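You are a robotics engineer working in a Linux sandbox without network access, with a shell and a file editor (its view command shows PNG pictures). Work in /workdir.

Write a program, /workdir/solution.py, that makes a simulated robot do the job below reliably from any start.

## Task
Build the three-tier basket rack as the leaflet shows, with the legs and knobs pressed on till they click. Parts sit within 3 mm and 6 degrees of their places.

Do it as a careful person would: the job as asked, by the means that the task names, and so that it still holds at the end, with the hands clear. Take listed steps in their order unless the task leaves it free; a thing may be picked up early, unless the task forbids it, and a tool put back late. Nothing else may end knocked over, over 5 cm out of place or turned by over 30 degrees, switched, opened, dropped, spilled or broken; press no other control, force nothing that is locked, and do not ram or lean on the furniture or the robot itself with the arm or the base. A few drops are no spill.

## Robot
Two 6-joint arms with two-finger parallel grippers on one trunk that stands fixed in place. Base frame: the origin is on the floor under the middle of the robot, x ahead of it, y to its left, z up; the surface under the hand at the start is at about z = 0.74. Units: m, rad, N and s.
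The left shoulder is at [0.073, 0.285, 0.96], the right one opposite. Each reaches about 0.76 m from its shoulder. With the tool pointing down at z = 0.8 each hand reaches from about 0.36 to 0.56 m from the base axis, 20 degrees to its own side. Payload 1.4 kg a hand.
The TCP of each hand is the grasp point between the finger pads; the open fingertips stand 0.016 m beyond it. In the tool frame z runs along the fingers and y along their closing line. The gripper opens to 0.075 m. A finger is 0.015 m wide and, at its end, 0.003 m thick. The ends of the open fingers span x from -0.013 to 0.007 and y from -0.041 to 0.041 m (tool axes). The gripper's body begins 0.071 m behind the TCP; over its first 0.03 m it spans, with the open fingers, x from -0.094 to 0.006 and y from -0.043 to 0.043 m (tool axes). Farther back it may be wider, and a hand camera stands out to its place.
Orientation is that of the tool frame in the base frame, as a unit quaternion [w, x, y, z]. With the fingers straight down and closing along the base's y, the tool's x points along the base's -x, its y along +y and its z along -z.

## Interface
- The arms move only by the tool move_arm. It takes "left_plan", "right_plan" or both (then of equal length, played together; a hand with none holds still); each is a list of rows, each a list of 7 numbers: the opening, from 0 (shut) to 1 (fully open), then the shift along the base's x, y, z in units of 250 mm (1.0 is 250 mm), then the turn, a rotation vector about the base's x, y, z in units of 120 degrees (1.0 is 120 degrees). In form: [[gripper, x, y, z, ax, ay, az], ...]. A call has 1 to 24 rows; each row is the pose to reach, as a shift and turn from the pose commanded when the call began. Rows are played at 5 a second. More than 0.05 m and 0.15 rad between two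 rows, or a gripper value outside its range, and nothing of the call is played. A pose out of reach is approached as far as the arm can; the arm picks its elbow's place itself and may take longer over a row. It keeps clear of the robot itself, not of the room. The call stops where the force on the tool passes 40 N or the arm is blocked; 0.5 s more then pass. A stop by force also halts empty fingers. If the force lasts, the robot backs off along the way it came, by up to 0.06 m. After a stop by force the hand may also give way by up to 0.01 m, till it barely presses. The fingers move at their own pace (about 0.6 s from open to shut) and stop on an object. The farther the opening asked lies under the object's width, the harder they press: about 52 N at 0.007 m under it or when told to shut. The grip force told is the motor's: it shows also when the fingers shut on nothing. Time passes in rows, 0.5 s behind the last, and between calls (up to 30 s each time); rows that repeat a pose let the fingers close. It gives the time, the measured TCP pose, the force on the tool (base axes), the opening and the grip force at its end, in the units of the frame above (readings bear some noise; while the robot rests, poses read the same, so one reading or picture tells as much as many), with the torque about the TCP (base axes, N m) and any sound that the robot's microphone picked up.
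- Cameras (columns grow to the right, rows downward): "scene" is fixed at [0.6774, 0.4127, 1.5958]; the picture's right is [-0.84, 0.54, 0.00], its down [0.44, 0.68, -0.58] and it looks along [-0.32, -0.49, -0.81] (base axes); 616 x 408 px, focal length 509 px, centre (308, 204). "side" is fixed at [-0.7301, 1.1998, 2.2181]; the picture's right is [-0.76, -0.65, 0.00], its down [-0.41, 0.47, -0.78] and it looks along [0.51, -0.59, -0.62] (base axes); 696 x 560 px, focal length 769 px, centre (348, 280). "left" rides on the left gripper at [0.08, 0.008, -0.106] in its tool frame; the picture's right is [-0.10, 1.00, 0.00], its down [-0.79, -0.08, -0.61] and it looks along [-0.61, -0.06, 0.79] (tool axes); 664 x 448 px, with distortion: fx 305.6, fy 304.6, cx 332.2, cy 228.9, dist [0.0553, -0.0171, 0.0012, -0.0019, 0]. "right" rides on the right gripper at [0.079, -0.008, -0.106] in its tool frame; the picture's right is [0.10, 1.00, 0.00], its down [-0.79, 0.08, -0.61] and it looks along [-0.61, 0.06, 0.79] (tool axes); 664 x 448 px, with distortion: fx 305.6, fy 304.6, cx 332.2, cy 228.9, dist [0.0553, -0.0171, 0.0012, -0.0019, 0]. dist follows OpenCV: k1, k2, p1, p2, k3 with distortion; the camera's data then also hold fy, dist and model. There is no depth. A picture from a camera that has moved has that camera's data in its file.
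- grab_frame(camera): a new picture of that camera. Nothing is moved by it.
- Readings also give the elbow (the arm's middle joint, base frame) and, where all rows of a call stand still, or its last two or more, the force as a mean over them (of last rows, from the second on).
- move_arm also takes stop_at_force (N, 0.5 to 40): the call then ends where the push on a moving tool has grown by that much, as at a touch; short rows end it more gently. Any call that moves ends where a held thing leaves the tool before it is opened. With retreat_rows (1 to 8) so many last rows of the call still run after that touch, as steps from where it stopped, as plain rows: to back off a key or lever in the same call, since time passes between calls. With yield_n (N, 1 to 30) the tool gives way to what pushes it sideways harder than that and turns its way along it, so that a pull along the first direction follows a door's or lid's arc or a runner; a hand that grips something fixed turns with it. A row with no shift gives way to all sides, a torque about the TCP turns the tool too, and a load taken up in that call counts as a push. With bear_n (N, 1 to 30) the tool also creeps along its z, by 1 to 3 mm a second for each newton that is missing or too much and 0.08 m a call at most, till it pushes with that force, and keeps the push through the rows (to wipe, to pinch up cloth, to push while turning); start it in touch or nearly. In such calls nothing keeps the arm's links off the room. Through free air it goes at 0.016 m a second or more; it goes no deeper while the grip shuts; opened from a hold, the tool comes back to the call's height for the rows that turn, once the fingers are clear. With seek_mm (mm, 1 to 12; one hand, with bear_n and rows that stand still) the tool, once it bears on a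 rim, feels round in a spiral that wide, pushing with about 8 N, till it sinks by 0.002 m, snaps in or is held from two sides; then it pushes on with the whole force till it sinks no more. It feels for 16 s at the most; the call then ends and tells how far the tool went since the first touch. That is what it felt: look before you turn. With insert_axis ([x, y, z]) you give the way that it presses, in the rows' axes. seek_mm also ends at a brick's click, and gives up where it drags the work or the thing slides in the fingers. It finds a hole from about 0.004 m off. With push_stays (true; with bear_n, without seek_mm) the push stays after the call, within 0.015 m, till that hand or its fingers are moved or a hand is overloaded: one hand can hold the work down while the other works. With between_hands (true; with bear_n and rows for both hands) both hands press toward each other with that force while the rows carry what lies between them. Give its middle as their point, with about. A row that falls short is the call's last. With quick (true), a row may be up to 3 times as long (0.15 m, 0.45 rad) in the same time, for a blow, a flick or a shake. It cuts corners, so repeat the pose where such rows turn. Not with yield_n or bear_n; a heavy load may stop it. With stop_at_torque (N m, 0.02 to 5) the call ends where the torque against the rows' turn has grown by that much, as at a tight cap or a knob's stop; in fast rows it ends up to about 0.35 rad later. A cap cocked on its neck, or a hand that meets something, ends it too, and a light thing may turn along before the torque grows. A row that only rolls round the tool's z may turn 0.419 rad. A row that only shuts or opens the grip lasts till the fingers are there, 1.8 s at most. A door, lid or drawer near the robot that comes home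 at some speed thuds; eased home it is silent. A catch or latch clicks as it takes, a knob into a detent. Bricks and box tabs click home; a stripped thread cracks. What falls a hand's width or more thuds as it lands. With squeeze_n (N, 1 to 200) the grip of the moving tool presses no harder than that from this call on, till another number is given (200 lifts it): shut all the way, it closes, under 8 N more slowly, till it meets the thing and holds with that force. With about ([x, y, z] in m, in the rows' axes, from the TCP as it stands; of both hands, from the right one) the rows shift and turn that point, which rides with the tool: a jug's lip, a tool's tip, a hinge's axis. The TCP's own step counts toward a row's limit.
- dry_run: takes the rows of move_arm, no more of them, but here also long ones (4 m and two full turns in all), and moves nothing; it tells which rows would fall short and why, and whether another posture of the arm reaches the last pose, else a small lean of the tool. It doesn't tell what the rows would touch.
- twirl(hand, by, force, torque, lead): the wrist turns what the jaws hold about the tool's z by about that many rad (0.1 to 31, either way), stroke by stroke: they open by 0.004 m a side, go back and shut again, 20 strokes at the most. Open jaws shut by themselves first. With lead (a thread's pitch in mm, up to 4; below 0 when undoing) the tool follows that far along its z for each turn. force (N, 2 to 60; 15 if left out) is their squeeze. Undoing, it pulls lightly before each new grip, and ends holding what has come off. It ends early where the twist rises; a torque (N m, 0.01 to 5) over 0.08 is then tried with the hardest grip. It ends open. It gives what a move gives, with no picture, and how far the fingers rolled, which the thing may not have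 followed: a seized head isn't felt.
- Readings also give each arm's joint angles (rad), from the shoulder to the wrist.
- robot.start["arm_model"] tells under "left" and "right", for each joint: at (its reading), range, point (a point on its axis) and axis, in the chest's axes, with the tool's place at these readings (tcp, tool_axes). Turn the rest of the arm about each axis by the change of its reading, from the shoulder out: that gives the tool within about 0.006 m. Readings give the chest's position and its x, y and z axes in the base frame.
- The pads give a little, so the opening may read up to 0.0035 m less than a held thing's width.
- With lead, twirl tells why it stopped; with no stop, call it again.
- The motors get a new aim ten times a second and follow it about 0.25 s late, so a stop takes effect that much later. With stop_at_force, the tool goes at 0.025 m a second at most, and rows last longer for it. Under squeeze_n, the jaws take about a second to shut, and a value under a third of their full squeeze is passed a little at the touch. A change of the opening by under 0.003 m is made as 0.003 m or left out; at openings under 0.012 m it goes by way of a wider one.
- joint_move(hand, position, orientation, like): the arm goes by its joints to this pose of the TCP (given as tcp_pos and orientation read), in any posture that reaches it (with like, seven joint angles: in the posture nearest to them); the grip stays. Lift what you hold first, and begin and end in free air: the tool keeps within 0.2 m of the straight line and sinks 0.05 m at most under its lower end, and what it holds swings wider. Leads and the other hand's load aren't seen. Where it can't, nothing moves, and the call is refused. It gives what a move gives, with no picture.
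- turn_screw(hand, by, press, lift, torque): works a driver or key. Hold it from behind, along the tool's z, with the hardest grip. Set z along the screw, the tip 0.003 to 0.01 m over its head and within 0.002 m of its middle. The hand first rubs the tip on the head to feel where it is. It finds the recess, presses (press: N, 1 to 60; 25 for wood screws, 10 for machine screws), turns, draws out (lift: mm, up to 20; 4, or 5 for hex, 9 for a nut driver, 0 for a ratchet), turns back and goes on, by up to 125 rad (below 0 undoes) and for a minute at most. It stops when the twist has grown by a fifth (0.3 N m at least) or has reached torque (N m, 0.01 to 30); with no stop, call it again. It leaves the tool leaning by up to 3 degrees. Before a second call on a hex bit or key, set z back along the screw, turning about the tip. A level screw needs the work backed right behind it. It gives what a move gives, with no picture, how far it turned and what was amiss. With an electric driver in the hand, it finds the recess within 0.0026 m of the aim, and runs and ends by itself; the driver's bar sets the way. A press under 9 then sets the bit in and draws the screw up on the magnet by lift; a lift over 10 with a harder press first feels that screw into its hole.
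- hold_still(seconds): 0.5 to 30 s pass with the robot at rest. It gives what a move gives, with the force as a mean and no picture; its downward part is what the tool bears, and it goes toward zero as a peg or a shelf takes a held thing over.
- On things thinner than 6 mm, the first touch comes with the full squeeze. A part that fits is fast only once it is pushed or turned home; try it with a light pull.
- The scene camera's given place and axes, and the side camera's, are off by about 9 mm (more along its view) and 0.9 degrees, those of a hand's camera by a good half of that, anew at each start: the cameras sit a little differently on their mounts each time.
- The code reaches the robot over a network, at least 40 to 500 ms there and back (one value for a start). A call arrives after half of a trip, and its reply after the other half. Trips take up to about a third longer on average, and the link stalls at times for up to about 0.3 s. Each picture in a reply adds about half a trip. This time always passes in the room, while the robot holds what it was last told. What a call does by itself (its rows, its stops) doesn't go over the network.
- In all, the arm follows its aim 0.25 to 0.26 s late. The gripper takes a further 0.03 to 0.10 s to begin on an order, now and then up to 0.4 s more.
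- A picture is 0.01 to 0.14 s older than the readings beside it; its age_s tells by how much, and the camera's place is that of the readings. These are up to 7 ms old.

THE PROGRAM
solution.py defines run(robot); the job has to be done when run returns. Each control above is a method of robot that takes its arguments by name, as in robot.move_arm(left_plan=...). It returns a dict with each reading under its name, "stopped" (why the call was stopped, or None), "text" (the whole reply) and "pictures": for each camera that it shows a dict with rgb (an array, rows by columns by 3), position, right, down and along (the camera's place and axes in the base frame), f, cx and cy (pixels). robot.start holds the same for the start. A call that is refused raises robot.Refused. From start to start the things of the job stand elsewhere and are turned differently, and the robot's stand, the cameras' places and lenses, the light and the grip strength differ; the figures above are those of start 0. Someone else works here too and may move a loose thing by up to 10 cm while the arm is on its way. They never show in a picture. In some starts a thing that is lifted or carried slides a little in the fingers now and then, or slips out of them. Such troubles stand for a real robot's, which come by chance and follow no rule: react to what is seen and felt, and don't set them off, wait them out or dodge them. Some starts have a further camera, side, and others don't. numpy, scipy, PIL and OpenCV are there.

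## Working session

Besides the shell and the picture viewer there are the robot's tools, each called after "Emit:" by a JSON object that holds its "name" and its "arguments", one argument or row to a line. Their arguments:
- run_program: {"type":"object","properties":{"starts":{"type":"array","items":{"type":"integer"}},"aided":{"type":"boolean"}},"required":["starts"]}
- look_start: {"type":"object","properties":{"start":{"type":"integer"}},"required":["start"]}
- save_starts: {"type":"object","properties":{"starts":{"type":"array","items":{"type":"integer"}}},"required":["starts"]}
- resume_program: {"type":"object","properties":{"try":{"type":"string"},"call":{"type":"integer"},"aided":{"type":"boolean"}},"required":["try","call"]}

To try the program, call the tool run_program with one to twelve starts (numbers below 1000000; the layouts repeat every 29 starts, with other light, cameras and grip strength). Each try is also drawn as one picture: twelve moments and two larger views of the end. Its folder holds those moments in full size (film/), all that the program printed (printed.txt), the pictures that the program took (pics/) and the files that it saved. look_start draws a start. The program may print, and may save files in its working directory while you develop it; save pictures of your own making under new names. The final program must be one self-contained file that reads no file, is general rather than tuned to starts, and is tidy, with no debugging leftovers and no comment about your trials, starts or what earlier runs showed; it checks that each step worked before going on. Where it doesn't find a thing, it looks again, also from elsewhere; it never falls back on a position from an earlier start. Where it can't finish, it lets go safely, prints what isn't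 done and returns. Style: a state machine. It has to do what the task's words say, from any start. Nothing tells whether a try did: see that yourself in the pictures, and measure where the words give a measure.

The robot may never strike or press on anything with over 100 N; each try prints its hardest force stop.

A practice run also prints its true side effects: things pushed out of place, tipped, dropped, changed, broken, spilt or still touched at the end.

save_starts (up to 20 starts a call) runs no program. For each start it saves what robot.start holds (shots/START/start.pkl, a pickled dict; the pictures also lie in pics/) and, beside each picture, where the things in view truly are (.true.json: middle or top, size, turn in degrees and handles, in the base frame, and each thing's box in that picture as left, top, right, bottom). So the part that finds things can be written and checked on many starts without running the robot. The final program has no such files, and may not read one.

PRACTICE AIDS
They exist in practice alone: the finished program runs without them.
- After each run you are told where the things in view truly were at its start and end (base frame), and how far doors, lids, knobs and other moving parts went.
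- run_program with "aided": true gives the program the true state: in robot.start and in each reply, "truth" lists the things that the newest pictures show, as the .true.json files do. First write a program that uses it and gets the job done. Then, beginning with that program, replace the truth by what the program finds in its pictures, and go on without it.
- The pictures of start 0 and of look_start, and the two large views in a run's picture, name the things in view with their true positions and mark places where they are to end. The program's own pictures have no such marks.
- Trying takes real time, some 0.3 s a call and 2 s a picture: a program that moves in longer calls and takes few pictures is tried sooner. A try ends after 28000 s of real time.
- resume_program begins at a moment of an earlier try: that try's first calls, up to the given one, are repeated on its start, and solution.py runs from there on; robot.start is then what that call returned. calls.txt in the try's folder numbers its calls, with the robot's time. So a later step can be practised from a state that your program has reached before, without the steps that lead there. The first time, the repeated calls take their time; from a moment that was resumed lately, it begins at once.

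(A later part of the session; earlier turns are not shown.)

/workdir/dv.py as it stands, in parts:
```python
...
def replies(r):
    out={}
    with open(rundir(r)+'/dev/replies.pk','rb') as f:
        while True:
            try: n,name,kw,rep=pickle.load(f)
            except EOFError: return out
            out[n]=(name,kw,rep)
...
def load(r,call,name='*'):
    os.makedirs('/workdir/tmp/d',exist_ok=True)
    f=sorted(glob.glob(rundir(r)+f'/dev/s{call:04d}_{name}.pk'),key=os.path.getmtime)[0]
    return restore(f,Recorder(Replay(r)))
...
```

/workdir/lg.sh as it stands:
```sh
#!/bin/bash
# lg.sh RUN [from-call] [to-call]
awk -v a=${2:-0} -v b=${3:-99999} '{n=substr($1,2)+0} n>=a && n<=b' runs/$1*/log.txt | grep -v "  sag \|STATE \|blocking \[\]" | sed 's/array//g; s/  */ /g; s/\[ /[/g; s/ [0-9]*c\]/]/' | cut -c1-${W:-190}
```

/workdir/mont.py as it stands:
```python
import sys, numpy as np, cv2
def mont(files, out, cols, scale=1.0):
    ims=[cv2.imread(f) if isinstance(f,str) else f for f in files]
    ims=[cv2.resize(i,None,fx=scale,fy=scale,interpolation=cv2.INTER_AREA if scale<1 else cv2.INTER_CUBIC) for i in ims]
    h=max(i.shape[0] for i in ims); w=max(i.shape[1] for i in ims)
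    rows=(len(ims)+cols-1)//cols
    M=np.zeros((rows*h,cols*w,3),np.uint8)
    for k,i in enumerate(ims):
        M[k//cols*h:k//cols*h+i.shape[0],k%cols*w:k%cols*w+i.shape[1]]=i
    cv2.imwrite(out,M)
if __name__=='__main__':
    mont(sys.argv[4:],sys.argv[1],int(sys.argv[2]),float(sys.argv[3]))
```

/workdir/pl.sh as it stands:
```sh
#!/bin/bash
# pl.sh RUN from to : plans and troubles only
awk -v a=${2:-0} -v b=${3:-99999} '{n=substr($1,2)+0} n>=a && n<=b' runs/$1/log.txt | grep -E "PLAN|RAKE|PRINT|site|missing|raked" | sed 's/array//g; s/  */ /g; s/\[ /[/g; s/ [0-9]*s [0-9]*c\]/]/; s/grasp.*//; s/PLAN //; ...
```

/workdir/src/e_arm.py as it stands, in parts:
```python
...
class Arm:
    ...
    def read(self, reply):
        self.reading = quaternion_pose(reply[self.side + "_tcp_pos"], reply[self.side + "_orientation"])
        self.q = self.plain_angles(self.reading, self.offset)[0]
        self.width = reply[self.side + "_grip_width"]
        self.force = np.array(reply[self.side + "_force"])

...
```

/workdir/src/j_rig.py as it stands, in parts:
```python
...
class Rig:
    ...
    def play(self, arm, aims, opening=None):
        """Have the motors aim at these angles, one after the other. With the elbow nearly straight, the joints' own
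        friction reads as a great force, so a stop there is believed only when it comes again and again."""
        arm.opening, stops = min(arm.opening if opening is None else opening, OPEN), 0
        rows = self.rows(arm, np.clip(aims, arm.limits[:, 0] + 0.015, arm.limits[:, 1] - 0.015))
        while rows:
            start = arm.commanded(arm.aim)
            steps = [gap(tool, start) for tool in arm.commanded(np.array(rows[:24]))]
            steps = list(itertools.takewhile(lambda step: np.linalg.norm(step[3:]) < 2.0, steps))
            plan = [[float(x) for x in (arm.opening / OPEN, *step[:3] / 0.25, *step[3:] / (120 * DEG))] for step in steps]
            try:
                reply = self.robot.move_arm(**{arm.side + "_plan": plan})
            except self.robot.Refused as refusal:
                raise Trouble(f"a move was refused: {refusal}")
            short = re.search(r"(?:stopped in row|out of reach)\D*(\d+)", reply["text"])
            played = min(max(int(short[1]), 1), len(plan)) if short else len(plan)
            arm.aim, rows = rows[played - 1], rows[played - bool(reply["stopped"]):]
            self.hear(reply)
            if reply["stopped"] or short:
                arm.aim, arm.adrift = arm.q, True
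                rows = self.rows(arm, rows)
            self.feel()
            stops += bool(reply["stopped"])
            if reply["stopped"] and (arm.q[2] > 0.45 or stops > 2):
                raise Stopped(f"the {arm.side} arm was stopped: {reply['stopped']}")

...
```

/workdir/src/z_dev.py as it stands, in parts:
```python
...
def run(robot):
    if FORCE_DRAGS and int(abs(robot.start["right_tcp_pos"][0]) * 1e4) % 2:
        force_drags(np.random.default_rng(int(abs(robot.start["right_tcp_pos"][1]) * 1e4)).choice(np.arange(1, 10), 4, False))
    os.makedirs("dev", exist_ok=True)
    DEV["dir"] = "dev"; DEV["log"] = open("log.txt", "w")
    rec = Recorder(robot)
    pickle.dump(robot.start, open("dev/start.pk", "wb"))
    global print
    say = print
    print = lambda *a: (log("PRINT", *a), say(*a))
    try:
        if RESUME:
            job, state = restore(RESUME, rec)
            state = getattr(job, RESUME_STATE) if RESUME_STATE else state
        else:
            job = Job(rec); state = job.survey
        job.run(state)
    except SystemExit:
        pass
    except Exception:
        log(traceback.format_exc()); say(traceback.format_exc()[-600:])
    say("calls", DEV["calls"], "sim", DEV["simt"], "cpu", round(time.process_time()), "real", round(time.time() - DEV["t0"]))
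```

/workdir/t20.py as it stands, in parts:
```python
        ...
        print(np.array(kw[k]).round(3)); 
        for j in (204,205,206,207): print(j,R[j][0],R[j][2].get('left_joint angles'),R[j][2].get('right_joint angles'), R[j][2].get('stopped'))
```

View /workdir/tmp/a.png

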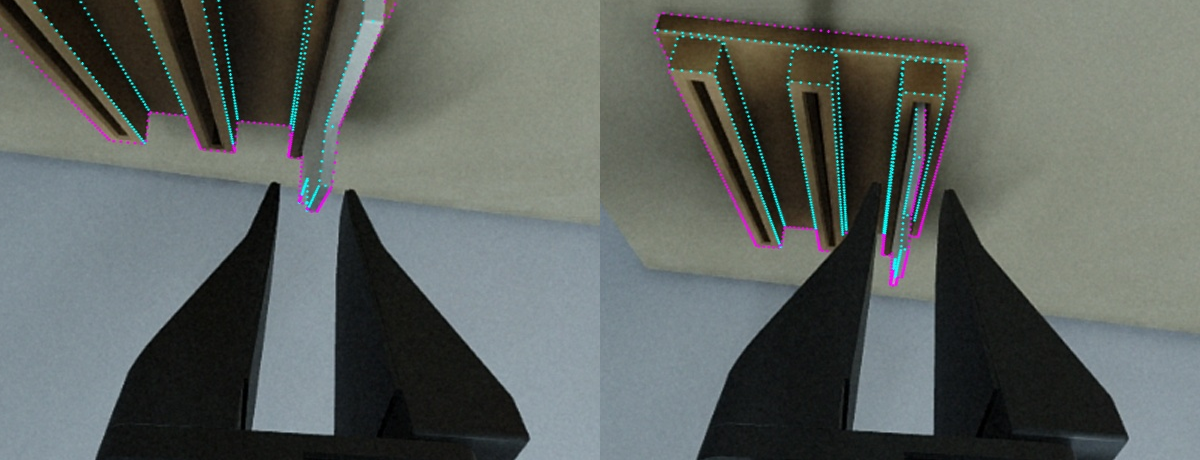

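```bash
cd /workdir; ./pl.sh 030_start137 500 | head -40; n=$(grep -m1 "cup has slid" runs/030_start137/log.txt | cut -d' ' -f1 | tr -d '['); W=130 ./lg.sh 030_start137 $((n-30)) $((n+25))
```

```text
[504] PRINT the cup has slid in the fingers
[504] blue cup r c0.0 at[404 -193 990] tilt20 -> SEAT r c1.1 at[420 -178 967] tilt19 
[546] PRINT the cup won't go on
[546] blue cup r c0.0 at[402 -187 995] tilt14 -> SEAT r c2.2 at[421 -178 967] tilt19 
[588] PRINT the cup won't go on
[588] blue cup r c0.0 at[400 -187 995] tilt14 -> spot r c0.3 at[379 -287 762] tilt19 
[595] blue cup l c0.6 at[371 247 766] tilt36 -> SEAT l c0.7 at[422 71 969] tilt36 
[615] blue cup r c0.4 at[382 -285 768] tilt18 -> SEAT r c0.4 at[429 -177 972] tilt18 
[624] PRINT the cup has slid in the fingers
[624] blue cup r c0.0 at[405 -194 990] tilt20 -> SEAT r c1.1 at[421 -177 966] tilt19 
[666] PRINT the cup won't go on
[666] blue cup r c0.0 at[400 -187 995] tilt14 -> SEAT r c2.1 at[420 -178 967] tilt19 
[708] PRINT the cup won't go on
[708] blue cup r c0.0 at[398 -186 995] tilt14 -> spot r c0.3 at[413 -264 762] tilt19 
[715] blue cup r c0.6 at[422 -256 766] tilt36 -> SEAT r c1.5 at[431 -165 971] tilt36 
[717] PRINT the cup can't be made out where it was
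   searches x2
[724] blue cup r c0.8 at[387 -250 766] tilt36 -> SEAT r c1.5 at[431 -165 971] tilt36 
[733] PRINT the cup has slid in the fingers
[733] blue cup r c0.0 at[413 -186 985] tilt37 -> SEAT r c2.1 at[431 -170 962] tilt38 
[775] PRINT the cup won't go on
[775] blue cup r c0.0 at[422 -206 974] tilt38 -> spot r c0.6 at[502 -277 772] tilt36 
[778] PRINT the cup has slid in the fingers
[778] blue cup r c0.0 at[504 -278 793] tilt36 -> spot r c0.4 at[507 -313 761] tilt2 
[781] PRINT the cup has slid in the fingers
[781] blue cup r c0.0 at[495 -315 761] tilt3 -> spot r c0.3 at[527 -380 771] tilt4 
[788] PRINT the cup can't be made out where it was
   searches x2
[792] blue cup r c0.4 at[496 -396 768] tilt18 -> SEAT r c1.3 at[443 -204 972] tilt18 
[800] PRINT the cup has slid in the fingers
[800] blue cup r c0.0 at[421 -222 989] tilt20 -> SEAT r c2.2 at[436 -205 966] tilt19 
[803] PRINT the red basket isn't where it was
[814] PRINT the rack can't be found
[814] blue cup r c0.0 at[270 -342 1055] tilt8 -> spot r c0.3 at[432 -308 762] tilt19 
[822] blue cup r c0.6 at[423 -307 767] tilt36 -> SEAT r c2.9 at[443 -204 971] tilt36 
[832] PRINT the cup has slid in the fingers
[832] blue cup r c0.0 at[450 -218 1006] tilt45 -> spot r c0.3 at[430 -293 779] tilt20 
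[836] PRINT something lies under the cup
[836] blue cup r c0.0 at[417 -295 808] tilt20 -> spot r c0.2 at[325 -296 779] tilt20 
[841] PRINT something lies under the cup
[474 1114s] focus knob shown 1.00 score 0.99 edges 1.00 [-0.99 1.26 0. 0. -0. -0.01] [0. -0. -1.89 -0.08 0.04 -0. ]
[474 1114s] PLAN black knob l c1.2 at[308. 136. 758.] tilt45 -> SEAT l c0.9 at[366. -135. 1004.] tilt45 grasp [-9. 0. 18.] [0.71 0
[477 1126s] focus knob shown 1.00 score 0.98 edges 0.97 [-0.38 -4.6 0. 0. 0. 0.01] [0. 0. -0.39 0.05 -0.03 0. ]
[477 1126s] restance [-0.38 -4.6 0. 0. 0. 0. ]
[478 1129s] at grasp [-0.02 -1.13 -0.8 -0.52 -0.15 -0.63]
[479 1131s] closed 20.8 21.6
[484 1142s] held knob shown 0.55 score 1.00 edges 1.00 [-0.72 -0.22 -0.28 0.19 -0.71 -0.06]
[484 1142s] rack shown 0.36 score 0.91 edges 0.85 [([-0.59, 0.7 , 0. , -0. , 0. , 0.42]), ([0.15, -0.18, -1.36, -0.07, -0.03, -0.0
[486 1146s] held knob shown 0.55 score 0.86 edges 0.95 [0.03 -0.02 0.07 0.02 -0.35 -0.01]
[486 1146s] rack shown 0.36 score 0.89 edges 0.81 [([0.12, -0.55, -0. , 0. , 0. , 0.25]), ([-0.03, 0.14, 0.25, -0.04, -0.04, 0. ])
[486 1146s] aligned [1.02 -0.53 -2.93 -0.49 -0.36 0. ]
[488 1149s] held knob shown 0.55 score 0.90 edges 1.00 [-0.11 0.02 0.06 0. 0.39 -0.01]
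[488 1149s] rack shown 0.38 score 0.85 edges 0.76 [([-0.75, -0.96, -0. , 0. , -0. , 0.23]), ([0.19, 0.24, 0.07, -0.13, -0.02, -0.0
[488 1149s] aligned [0.99 -0.14 -0.27 0.21 0.34 -0. ]
[489 1152s] down 0.0 [0.48 -1.71 3.62 -0.46 -0.45 0. ] [2.1 -2.2 1.3]
[490 1155s] nudged [1.07 -0.63 1.54 -0.21 -0.17 0. ] [-2.9 1.7 -1.7]
[491 1155s] rack shown 0.34 score 0.84 edges 0.73 [([0.64, 0.57, -0. , 0. , 0. , -0.26]), ([-0.16, -0.14, 0.07, -0.1 , -0.05, 0.01
[491 1155s] seen [0.95 -2.35 1.47 -0.24 -0.26 0. ]
[492 1159s] TEXT heard: snap
[492 1159s] pressed 19 1 [1.57 -1.7 -0.21 -0.41 -0.33 0. ]
[494 1162s] PLAN blue cup r c0.4 at[557. -244. 768.] tilt18 -> SEAT r c0.4 at[427. -177. 972.] tilt18 grasp [-3. -17. 28.] [0.31 0
[497 1171s] focus cup shown 0.87 score 0.96 edges 0.95 [0.61 -1.18 0. -0. 0. 0.26] [-0. 0. -0.44 0.29 -0.09 -0. ]
[497 1171s] restance [0.69 -1.18 0. 0. 0. 0.26]
[498 1174s] at grasp [-7.45 -2.94 -5.92 -1.82 -1.46 -1.07]
[499 1176s] closed 1.9 3.0
[503 1187s] held cup shown 0.51 score 0.95 edges 0.92 [-0.52 0.11 -0.58 -0.03 -0.28 0.01]
[504 1190s] PRINT the cup has slid in the fingers
[504 1190s] PLAN blue cup r c0.0 at[404. -193. 990.] tilt20 -> SEAT r c1.1 at[420. -178. 967.] tilt19 grasp [-11. -17. 22.] [0.32 
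[506 1194s] held cup shown 0.51 score 0.94 edges 0.90 [-0.06 0.01 0.07 -0.01 0.01 -0.05]
[506 1194s] rack shown 0.28 score 0.78 edges 0.72 [([1.18, -2.12, 0. , 0. , -0. , -0.04]), ([0.01, 0.02, -0.36, -0.05, 0.03, -0. ]
[508 1198s] held cup shown 0.50 score 0.94 edges 0.91 [0.06 0. -0.13 0.07 -0.06 0.03]
[508 1198s] rack shown 0.27 score 0.75 edges 0.66 [([-0.28, 0.95, -0. , 0. , -0. , 0.27]), ([0.07, -0.24, 0.56, -0.03, 0.09, -0.02
[508 1198s] aligned [-7.43 -3.85 -12.83 -2.01 -0.64 -1.31]
[510 1202s] held cup shown 0.50 score 0.94 edges 0.91 [0.01 0.02 0.03 -0.06 -0.01 0.03]
[510 1202s] rack shown 0.27 score 0.79 edges 0.72 [([0.76, -0.17, -0. , 0. , -0. , -0.27]), ([-0.19, 0.04, 0.53, -0.05, 0.13, 0.02
[510 1202s] aligned [-8.06 -2.78 -9.64 -1.42 0.59 -0.08]
[512 1206s] held cup shown 0.51 score 0.94 edges 0.90 [0. 0.01 0.01 -0.05 0.05 -0.05]
[512 1206s] rack shown 0.27 score 0.77 edges 0.68 [([0.06, 0.13, -0. , 0. , -0. , -0.02]), ([-0.01, -0.03, 0.26, -0. , 0.11, 0. ])
[512 1206s] aligned [-6.56 -2.24 -8.03 -0.73 0.87 -0.15]
[514 1209s] held cup shown 0.51 score 0.95 edges 0.91 [0. 0.02 0.01 0.07 0.24 -0.03]
[514 1209s] rack shown 0.29 score 0.81 edges 0.78 [([-0.07, 0.58, -0. , 0. , -0. , -0.02]), ([0.02, -0.14, 0.5 , -0.04, 0.04, -0. 
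[516 1213s] held cup shown 0.51 score 0.94 edges 0.91 [-0.05 0. 0.06 -0.07 -0.18 -0.03]
[516 1213s] rack shown 0.27 score 0.79 edges 0.71 [([0.72, -0.48, -0. , 0. , 0. , -0.29]), ([-0.18, 0.12, 0.08, -0.03, 0.03, 0.02]
[516 1213s] aligned [-6.18 -1.48 -7.94 -0.53 0.81 0.23]
[518 1216s] held cup shown 0.51 score 0.95 edges 0.93 [0.02 -0.01 -0.04 -0.02 -0.02 0.01]
[518 1216s] rack shown 0.27 score 0.78 edges 0.70 [([0.14, 0.33, -0. , 0. , -0. , -0.01]), ([-0.03, -0.08, 0.47, -0.07, 0.06, 0. ]
[518 1216s] aligned [-5.58 -1.68 -7.74 -0.51 1.16 -0.05]
[520 1220s] held cup shown 0.51 score 0.93 edges 0.90 [-0. 0.01 0.01 0.01 0.02 -0.04]
[520 1220s] rack shown 0.27 score 0.80 edges 0.73 [([0.5 , -0.41, -0. , 0. , -0. , -0.12]), ([-0.13, 0.1 , 0.24, 0.03, 0.04, 0.02]
[520 1220s] aligned [-7.37 -1.8 -8.13 -0.44 1.6 -0.1 ]
[522 1223s] held cup shown 0.51 score 0.95 edges 0.92 [-0.04 -0.02 0.05 -0.04 0.18 0.04]
[522 1223s] rack shown 0.29 score 0.82 edges 0.80 [([-0.06, 0.2 , -0. , 0. , -0. , -0.02]), ([0.01, -0.05, 0.45, -0.09, 0.01, -0. 
[524 1227s] held cup shown 0.51 score 0.95 edges 0.92 [0.04 0.02 -0.05 0.04 -0.1 0.03]
[524 1227s] rack shown 0.27 score 0.77 edges 0.69 [([0.37, 0.29, -0. , 0. , 0. , 0.02]), ([-0.09, -0.07, 0.37, -0.11, -0. , 0.01])
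[524 1227s] aligned [-7.6 -2.51 -8.55 -0.4 1.38 0.01]
[526 1231s] held cup shown 0.51 score 0.96 edges 0.93 [0.01 -0.01 -0.02 0.01 -0.01 -0.03]
[526 1231s] rack shown 0.27 score 0.76 edges 0.69 [([0.46, 0.23, -0. , 0. , -0. , -0.31]), ([-0.12, -0.06, 0.39, 0.01, 0.03, 0.02]
[526 1231s] aligned [-6.69 -2.57 -8.01 -0.46 1.58 0.09]
[528 1234s] held cup shown 0.51 score 0.96 edges 0.93 [-0.01 0.01 0.03 0.03 0.05 0. ]
[528 1234s] rack shown 0.27 score 0.76 edges 0.68 [([-0.37, 0.99, -0. , 0. , -0. , 0.05]), ([0.09, -0.25, 0.51, -0.06, 0.05, -0.01
[528 1234s] aligned [-6.4 -2.73 -9.27 -0.57 1.58 -0.46]
```

```bash
cd /workdir; grep -E "TEXT" runs/030_start137/log.txt | grep -v "heard: snap$" | cut -c1-420; grep -E " sag | PLAN |at grasp" runs/030_start137/log.txt | awk '{n=substr($1,2)+0} n>380 && n<512' | sed 's/  */ /g' | cut -c1-140
```

```text
[450 1058s 105c]   TEXT stopped in row 13 (right hand): the force on the tool passed its limit at 40 N (the readings are from after the stop); the commanded pose is now the measured one
[776 1740s 172c]   TEXT heard: thud
[385 910s 95c] sag [ 0.99 6.21 -13.85 11.11 1.54 -0.03] miss [0.35 0.52 2.07]
[396 928s 96c] PLAN black knob r c0.7 at[ 445. -261. 760.] tilt27 -> SEAT r c0.6 at[ 484. -139. 1005.] tilt27 grasp [-7. 0. 20.] [ 0.45 0. -
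[399 940s 98c] at grasp [ 0.22 0.16 0.78 0.04 -0.06 0.03]
[403 950s 98c] sag [ 1.24 3.7 3.02 0.27 4.4 -0.77] miss [ 0.32 -0.08 -1.38]
[405 954s 98c] sag [ 1.8 6.39 -0.54 -0.36 3.36 -0.53] miss [ 0.91 0.63 -1.36]
[412 966s 100c] PLAN black knob r c1.2 at[ 328. -525. 758.] tilt45 -> SEAT r c0.9 at[ 479. 38. 1003.] tilt45 grasp [-9. 0. 18.] [ 0.71 0. -0
[416 978s 100c] at grasp [-0.2 -0.39 1.15 -0.25 -0.13 -0.07]
[420 990s 100c] sag [ 1.67 6.52 -8.78 6.88 3.96 -0.61] miss [0.46 0.67 0.76]
[422 994s 101c] sag [ 1.4 6.1 -6.15 5.48 2.1 -1.1 ] miss [0.27 0.7 0.15]
[424 997s 101c] sag [ 2.28 5.7 -3.6 5.18 3.57 0.38] miss [-0.34 0.36 -0.7 ]
[431 1010s 103c] PLAN black knob r c0.8 at[ 373. -308. 760.] tilt27 -> SEAT r c0.6 at[ 362. 35. 1006.] tilt27 grasp [-7. 0. 20.] [ 0.45 0. -
[435 1022s 103c] at grasp [ 0.16 0.38 0.68 -0.15 -0.17 -0.28]
[439 1032s 103c] sag [ 0.52 1.13 -5.41 4.22 -1.35 -0.96] miss [-0.06 0.56 2.19]
[441 1036s 104c] sag [ 2.49 3.55 -2.86 4.32 4.59 2.29] miss [-0.22 0.48 0.24]
[448 1048s 105c] PLAN black knob r c1.0 at[ 599. -150. 762.] tilt9 -> spot r c0.5 at[ 452. -248. 762.] tilt9 grasp [-1. 0. 22.] [-0.16 0. -0
[454 1066s 108c] PLAN black knob r c0.8 at[ 603. -156. 760.] tilt27 -> SEAT r c0.6 at[ 365. -144. 1005.] tilt27 grasp [-7. 0. 20.] [ 0.45 0.
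[458 1078s 108c] at grasp [-5.43 -3.85 -2.34 0.12 -2.52 -1.42]
[462 1089s 109c] sag [ 30.14 -47.73 94.37 -56.99 53.76 32.36] miss [ -8.53 -1.49 -10.86]
[464 1093s 109c] sag [ 30.7 -57.7 83.04 -64.39 53.28 31.69] miss [-6.04 0.19 -2.89]
[466 1096s 110c] PLAN black knob r c0.0 at[ 346. -149. 1027.] tilt29 -> spot r c0.5 at[307. 110. 761.] tilt27 grasp [-17. -1. 21.] [ 0.46 -0
[468 1106s 110c] sag [ 27.32 8.61 46.63 -50.72 50.37 26.22] miss [ -8.51 -2.81 -11.41]
[474 1114s 112c] PLAN black knob l c1.2 at[308. 136. 758.] tilt45 -> SEAT l c0.9 at[ 366. -135. 1004.] tilt45 grasp [-9. 0. 18.] [ 0.71 0. -
[478 1129s 112c] at grasp [-0.02 -1.13 -0.8 -0.52 -0.15 -0.63]
[483 1142s 113c] sag [ 1.07 3.31 4.23 -9.7 8.04 10.92] miss [ 0.86 -1.63 -0.23]
[485 1146s 113c] sag [ 2.39 3.74 11.08 -11.63 6.48 9.75] miss [ 1.12 -0.42 -2.92]
[487 1149s 113c] sag [ 2.12 5.77 2.79 -4.86 8.69 6.4 ] miss [ 0.13 -0.73 -0.21]
[494 1162s 115c] PLAN blue cup r c0.4 at[ 557. -244. 768.] tilt18 -> SEAT r c0.4 at[ 427. -177. 972.] tilt18 grasp [ -3. -17. 28.] [ 0.31 0.
[498 1174s 115c] at grasp [-7.45 -2.94 -5.92 -1.82 -1.46 -1.07]
[502 1187s 115c] sag [ 20.31 -30.16 86.28 -44.96 45.54 25.75] miss [ -8.38 -1.66 -11.65]
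[504 1190s 116c] PLAN blue cup r c0.0 at[ 404. -193. 990.] tilt20 -> SEAT r c1.1 at[ 420. -178. 967.] tilt19 grasp [-11. -17. 22.] [ 0.32 -0
[505 1194s 116c] sag [ 22.86 -28.66 86.39 -45.46 45.38 28.72] miss [ -8.57 -0.56 -12.17]
[507 1198s 117c] sag [ 20.78 -26.63 84.29 -44.95 47.5 27.03] miss [ -8.57 -1.9 -12.23]
[509 1202s 117c] sag [ 20.25 -28.21 85.55 -42.74 47.22 20.46] miss [-7.6 -2.54 -9.61]
[511 1206s 118c] sag [ 20.56 -31.44 87.26 -46.51 46.71 21.19] miss [-6.21 -1.83 -7.78]
```

```bash
cd /workdir; W=200 ./lg.sh 030_start137 446 460 | grep -v rack; cat > tmp/v.py <<'E'
exec(open('dv.py').read())
R=replies('030_start137')
for c in range(448,459):
    n,k,r=R[c]
    if n=='move_arm': print(c,list(k),len(list(k.values())[0]),r['right_tcp_pos'],r['right_force'],np.round(r['right_joint angles'],2),r['stopped'] and r['stopped'][:30])
job,st=load('030_start137',454,'take'); a=job.rig.arms[1]; print(a.q,a.aim,a.adrift,a.sag)
job,st=load('030_start137',448,'take'); a=job.rig.arms[1]; print(a.q,a.aim,a.adrift,a.sag)
E
python3 tmp/v.py
```

```text
[446 1045s] TEXT heard: snap
[446 1045s] pressed 19 1 [0.1 0.6 0.66 0.08 -0.23 -0. ]
[448 1048s] aside knob 4.306721449680473
[448 1048s] PLAN black knob r c1.0 at[599. -150. 762.] tilt9 -> spot r c0.5 at[452. -248. 762.] tilt9 grasp [-1. 0. 22.] [-0.16 0. -0.99]
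[450 1058s] TEXT stopped in row 13 (right hand): the force on the tool passed its limit at 40 N (the readings are from after the stop); the commanded pose is now the measured one
[452 1059s] focus knob shown 1.00 score 0.10 edges 0.36 [2.85 -5.97 -0. 0. -0. -0. ] [0. 0. 0.27 0.02 0.05 0. ]
[452 1059s] PRINT the knob can't be made out where it was
[452 1059s] missing [('knob', 'black')]
[454 1066s] PLAN black knob r c0.8 at[603. -156. 760.] tilt27 -> SEAT r c0.6 at[365. -144. 1005.] tilt27 grasp [-7. 0. 20.] [0.45 0. -0.89]
[457 1075s] focus knob shown 0.63 score 0.92 edges 0.96 [-1.29 2.56 0. 0. 0. -0.01] [0. -0. -1.06 -0.06 -0.04 -0. ]
[457 1075s] restance [-1.29 2.56 0. 0. 0. 0. ]
[458 1078s] at grasp [-5.43 -3.85 -2.34 0.12 -2.52 -1.42]
[459 1080s] closed 20.8 21.6
448 ['right_plan'] 5 [0.3508, 0.0323, 1.0594] [-0.9, -0.6, -3.6] [ 0.84  0.34  0.    1.16  1.07  1.53 -0.04] None
449 ['right_plan'] 22 [0.6121, -0.1559, 0.9783] [-11.7, -2.1, -4.2] [0.15 0.92 0.   0.61 1.14 1.45 1.26] None
450 ['right_plan'] 14 [0.6044, -0.1531, 0.7939] [3.0, 0.5, 0.5] [0.14 1.33 0.   0.48 1.25 1.42 1.85] stopped in row 13 (right hand)
451 ['right_plan'] 2 [0.6072, -0.152, 0.8063] [-31.3, -4.1, -3.1] [0.14 1.3  0.   0.49 1.25 1.42 1.85] None
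453 ['right_plan'] 20 [0.578, -0.2188, 0.8637] [1.2, 0.1, -0.8] [-0.09  0.84  0.    1.36  0.5   0.93  1.04] None
455 ['right_plan'] 15 [0.5809, -0.196, 0.8342] [-7.0, -0.5, 0.0] [ 0.12  0.92  0.    1.1   0.77  1.15 -0.73] None
456 ['right_plan'] 12 [0.5957, -0.1675, 0.7947] [-9.3, -1.5, 0.4] [ 0.19  1.03  0.    1.04  0.7   1.19 -0.93] None
458 ['right_plan'] 11 [0.6049, -0.1482, 0.7645] [-6.8, -1.6, 0.7] [ 0.22  1.12  0.    1.    0.63  1.2  -0.89] None
[-0.09  0.84  1.13  0.74 -0.64  1.04] [-0.1   0.84  1.09  0.73 -0.67  1.06] False [ 0.    0.   -0.    0.01  0.    0.  ]
[ 0.84  0.34  0.92  1.31 -0.04 -0.04] [ 0.84  0.32  0.92  1.31 -0.05 -0.04] False [ 0.    0.   -0.    0.01  0.    0.  ]
```

```bash
cd /workdir; wc -l src/*.py; cat src/j_rig.py
```

```text
   116 src/a_geom.py
   147 src/b_shape.py
   140 src/c_parts.py
   307 src/d_vision.py
   211 src/e_arm.py
   124 src/f_kinds.py
   234 src/g_find.py
   126 src/h_world.py
   324 src/i_plan.py
   204 src/j_rig.py
   253 src/k_scout.py
   423 src/l_hands.py
   510 src/m_job.py
   159 src/z_dev.py
  3278 total


# ---------------------------------------------------------------- talking to the robot

SHAKE = np.array([9, 25, -22, 24, 16, 14]) * 1e-3


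class Trouble(Exception):
    """A step didn't go as planned."""

    def __init__(self, text, arm=None, thing=None):
        super().__init__(text)
        self.arm, self.thing = arm, thing


class Lost(Trouble):
    """The rack isn't where it was."""


class Stopped(Trouble):
    """A move ended early."""


class Slipped(Trouble):
    """A part has left the fingers."""


class Rig:
    """The two arms and the cameras. The joints are springs with friction, so the motors are told to aim beyond where
    a joint should go, and are shaken to rest where it must be exact."""

    def __init__(self, robot):
        self.robot = robot
        self.arms = [Arm(side, robot.start) for side in ("left", "right")]
        self.cameras = {}
        self.tables = {}
        self.clicks = 0
        for arm, other in zip(self.arms, self.arms[::-1]):
            arm.other = other
            picture = robot.start["pictures"][arm.side]
            view = View(picture, inv(arm.reading) @ camera_pose(picture), arm.node)
            Fit([view], {view: [4.5 * MM] * 3 + [0.006] * 3}, arm.fingers(), reach=30)
            arm.mount = view.place

    def play(self, arm, aims, opening=None):
        """Have the motors aim at these angles, one after the other. With the elbow nearly straight, the joints' own
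        friction reads as a great force, so a stop there is believed only when it comes again and again."""
        arm.opening, stops = min(arm.opening if opening is None else opening, OPEN), 0
        rows = self.rows(arm, np.clip(aims, arm.limits[:, 0] + 0.015, arm.limits[:, 1] - 0.015))
        while rows:
            start = arm.commanded(arm.aim)
            steps = [gap(tool, start) for tool in arm.commanded(np.array(rows[:24]))]
            steps = list(itertools.takewhile(lambda step: np.linalg.norm(step[3:]) < 2.0, steps))
            plan = [[float(x) for x in (arm.opening / OPEN, *step[:3] / 0.25, *step[3:] / (120 * DEG))] for step in steps]
            try:
                reply = self.robot.move_arm(**{arm.side + "_plan": plan})
            except self.robot.Refused as refusal:
                raise Trouble(f"a move was refused: {refusal}")
            short = re.search(r"(?:stopped in row|out of reach)\D*(\d+)", reply["text"])
            played = min(max(int(short[1]), 1), len(plan)) if short else len(plan)
            arm.aim, rows = rows[played - 1], rows[played - bool(reply["stopped"]):]
            self.hear(reply)
            if reply["stopped"] or short:
                arm.aim, arm.adrift = arm.q, True
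                rows = self.rows(arm, rows)
            self.feel()
            stops += bool(reply["stopped"])
            if reply["stopped"] and (arm.q[2] > 0.45 or stops > 2):
                raise Stopped(f"the {arm.side} arm was stopped: {reply['stopped']}")

    @staticmethod
    def rows(arm, aims):
        """These aims, with more between them wherever a step would be too long for a row."""
        rows, ahead = [arm.aim], list(aims)[::-1]
        while ahead:
            step = gap(arm.commanded(ahead[-1]), arm.commanded(rows[-1]))
            if np.linalg.norm(step[:3]) < 0.048 and np.linalg.norm(step[3:]) < 0.145:
                rows.append(ahead.pop())
            else:
                ahead.append((rows[-1] + ahead[-1]) / 2)
        return rows[1:]

    def feel(self):
        """Check that each hand still has what it took."""
        for arm in self.arms:
            if arm.held and arm.width < 0.4 * arm.grasp.width:
                part, arm.held, arm.sag = arm.held, None, SAG
                raise Slipped(f"the {part.kind.name} has slipped out of the {arm.side} hand", arm, part)

    def hear(self, reply):
        for arm in self.arms:
            arm.read(reply)
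            arm.update()
        self.clicks += sum(str(reply.get("heard")).count(sound) for sound in ("click", "snap"))

    @staticmethod
    def paced(arm, corners):
        """Angles along a path of corners, as far apart as the rows may be, with a soft start and end."""
        path = [corners[0]]
        for a, b in zip(corners, corners[1:]):
            tools = arm.commanded(np.linspace(a, b, 7))
            steps = np.array([gap(*pair) for pair in zip(tools, tools[1:])])
            rows = 6 * max(np.linalg.norm(steps[:, :3], axis=1).max() / 0.04, np.linalg.norm(steps[:, 3:], axis=1).max() / 0.13)
            path += list(np.linspace(a, b, int(rows) + 2)[1:])
        if length_of(path[-2:]) > 0.035:
            path.insert(-1, 0.3 * path[-2] + 0.7 * path[-1])
        if length_of(path[:2]) > 0.035 and arm.held:
            path.insert(1, 0.7 * path[0] + 0.3 * path[1])

    def draw(self, arm, path, opening, shake):
        """Draw the joints along a path against their friction; with shake, end by shaking them to rest."""
        aims, lead = [], np.zeros(6)
        for q, step in zip(path[1:], np.diff(path, axis=0)):
            way = np.clip(step / 0.003, -1, 1)
            lead = way + (1 - np.abs(way)) * lead
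            aims.append(q + lead * arm.friction(q))
        swing = SHAKE + arm.friction(path[-1]) - FRICTION
        aims += [path[-1] + swing * size * (-1) ** k for k, size in enumerate(np.arange(shake, 0.01, -0.125))]
        self.play(arm, np.array(aims + [path[-1]] * (shake > 0)) - arm.sag, opening)

    def move(self, arm, corners, opening=None, shake=0.0):
        """Go along a path of corners. If the arm is stopped, it goes back a little along the way it came."""
        path = self.paced(arm, [arm.q] + list(corners))
        try:
            self.draw(arm, path, opening, shake)
        except Stopped:
            reached = np.linalg.norm((path - arm.q) * LEVERS, axis=1).argmin()
            way = [q for q in path[:reached + 1][::-1] if length_of([q, arm.q]) < 0.15]
            self.draw(arm, self.paced(arm, [arm.q] + way + [arm.q] * (not way)), None, 0.5)
            raise
        if arm.adrift and shake > 0.7 and not (arm.held and arm.held.kind is BASKET):
            arm.aim, arm.adrift = arm.q - arm.sag, False
        if shake >= 1:  # DEV
            log("  sag", (arm.q - arm.aim) * 1e3, "miss", arm.jacobian(arm.q)[:3] @ (arm.q - path[-1]) * 1e3)

    def push(self, arm, q, point, force, shake=0.0):
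        """From these angles, push with a force at a point of the held part and ease off."""
        lean = arm.pushing(q, point, force)
        shares = [(0.3, 0), (0.65, 0), (1, 1), (1, -1), (1, 0.7), (1, -0.4), (0.5, 0), (0.2, 0), (0.04, 0), (0.04, 0)]
        self.play(arm, [q - arm.sag + lean * share + SHAKE * shake * size for share, size in shares])

    def grip(self, arm, opening):
        self.play(arm, [arm.aim] * 2, opening)

    def picture(self, camera):
        return self.robot.grab_frame(camera=camera)["pictures"][camera]

    def toned(self, view, camera):
        colour = view.table_colour()
        if colour is not None:
            self.tables[camera] = colour.astype(np.float32)
        view.table = self.tables.get(camera, view.table)
        return view

    def look(self, arm):
        """A picture from a hand's camera, with the arms left out, but for the other's fingers if they hold something."""
        view = View(self.picture(arm.side), arm.mount, arm.node)
        view.cover(arm.gripper() + ([] if arm.other.held else arm.other.gripper()), 2)
        centres, radii = arm.other.balls(arm.other.q, arm.other.width)
        view.cover_balls(centres[radii > 0.02], radii[radii > 0.02])
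        return self.toned(view, arm.side)

    def overlook(self, camera):
        """A picture from a fixed camera, with the arms left out."""
        picture = self.picture(camera)
        view = View(picture, self.cameras.setdefault(camera, camera_pose(picture)))
        for arm in self.arms:
            centres, radii = arm.balls(arm.q, arm.width)
            view.cover_balls(centres, radii + 0.015)
        return self.toned(view, camera)


class Mover:
    """Moves an arm through free air, with the other one out of its way."""

    def __init__(self, rig, planner):
        self.rig, self.planner = rig, planner

    def reach(self, arm, q, opening=None, skip=(), shake=0.0):
        """Go to these angles by any free way, and say whether there was one."""
        if not arm.other.held and q is not arm.parking:
            self.park(arm.other)
        corners = self.planner.route(arm, q, arm.width if opening is None else max(opening, arm.width), skip)
        if corners:
            self.rig.move(arm, corners[1:], opening, shake)
        return bool(corners)

    def travel(self, arm, q, opening=None, skip=(), shake=0.0):
        if not self.reach(arm, q, opening, skip, shake):
            raise Trouble(f"the {arm.side} arm finds no free way")

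    def park(self, arm):
        if length_of([arm.q, arm.parking]) > 0.08:
            self.travel(arm, arm.parking)

    def glide(self, arm, *tools, shake=0.0, step=10 * MM):
        """Take the tool in straight lines through poses nearby."""
        path = []
        for start, end in zip((arm.node.place,) + tools, tools):
            way = gap(end, start)
            count = int(np.linalg.norm(way * [1, 1, 1, 0.1, 0.1, 0.1]) / step) + 1
            path += [arm.angles(nudge(start, way * (k + 1) / count)) for k in range(count)]
        self.rig.move(arm, path, shake=shake)
```

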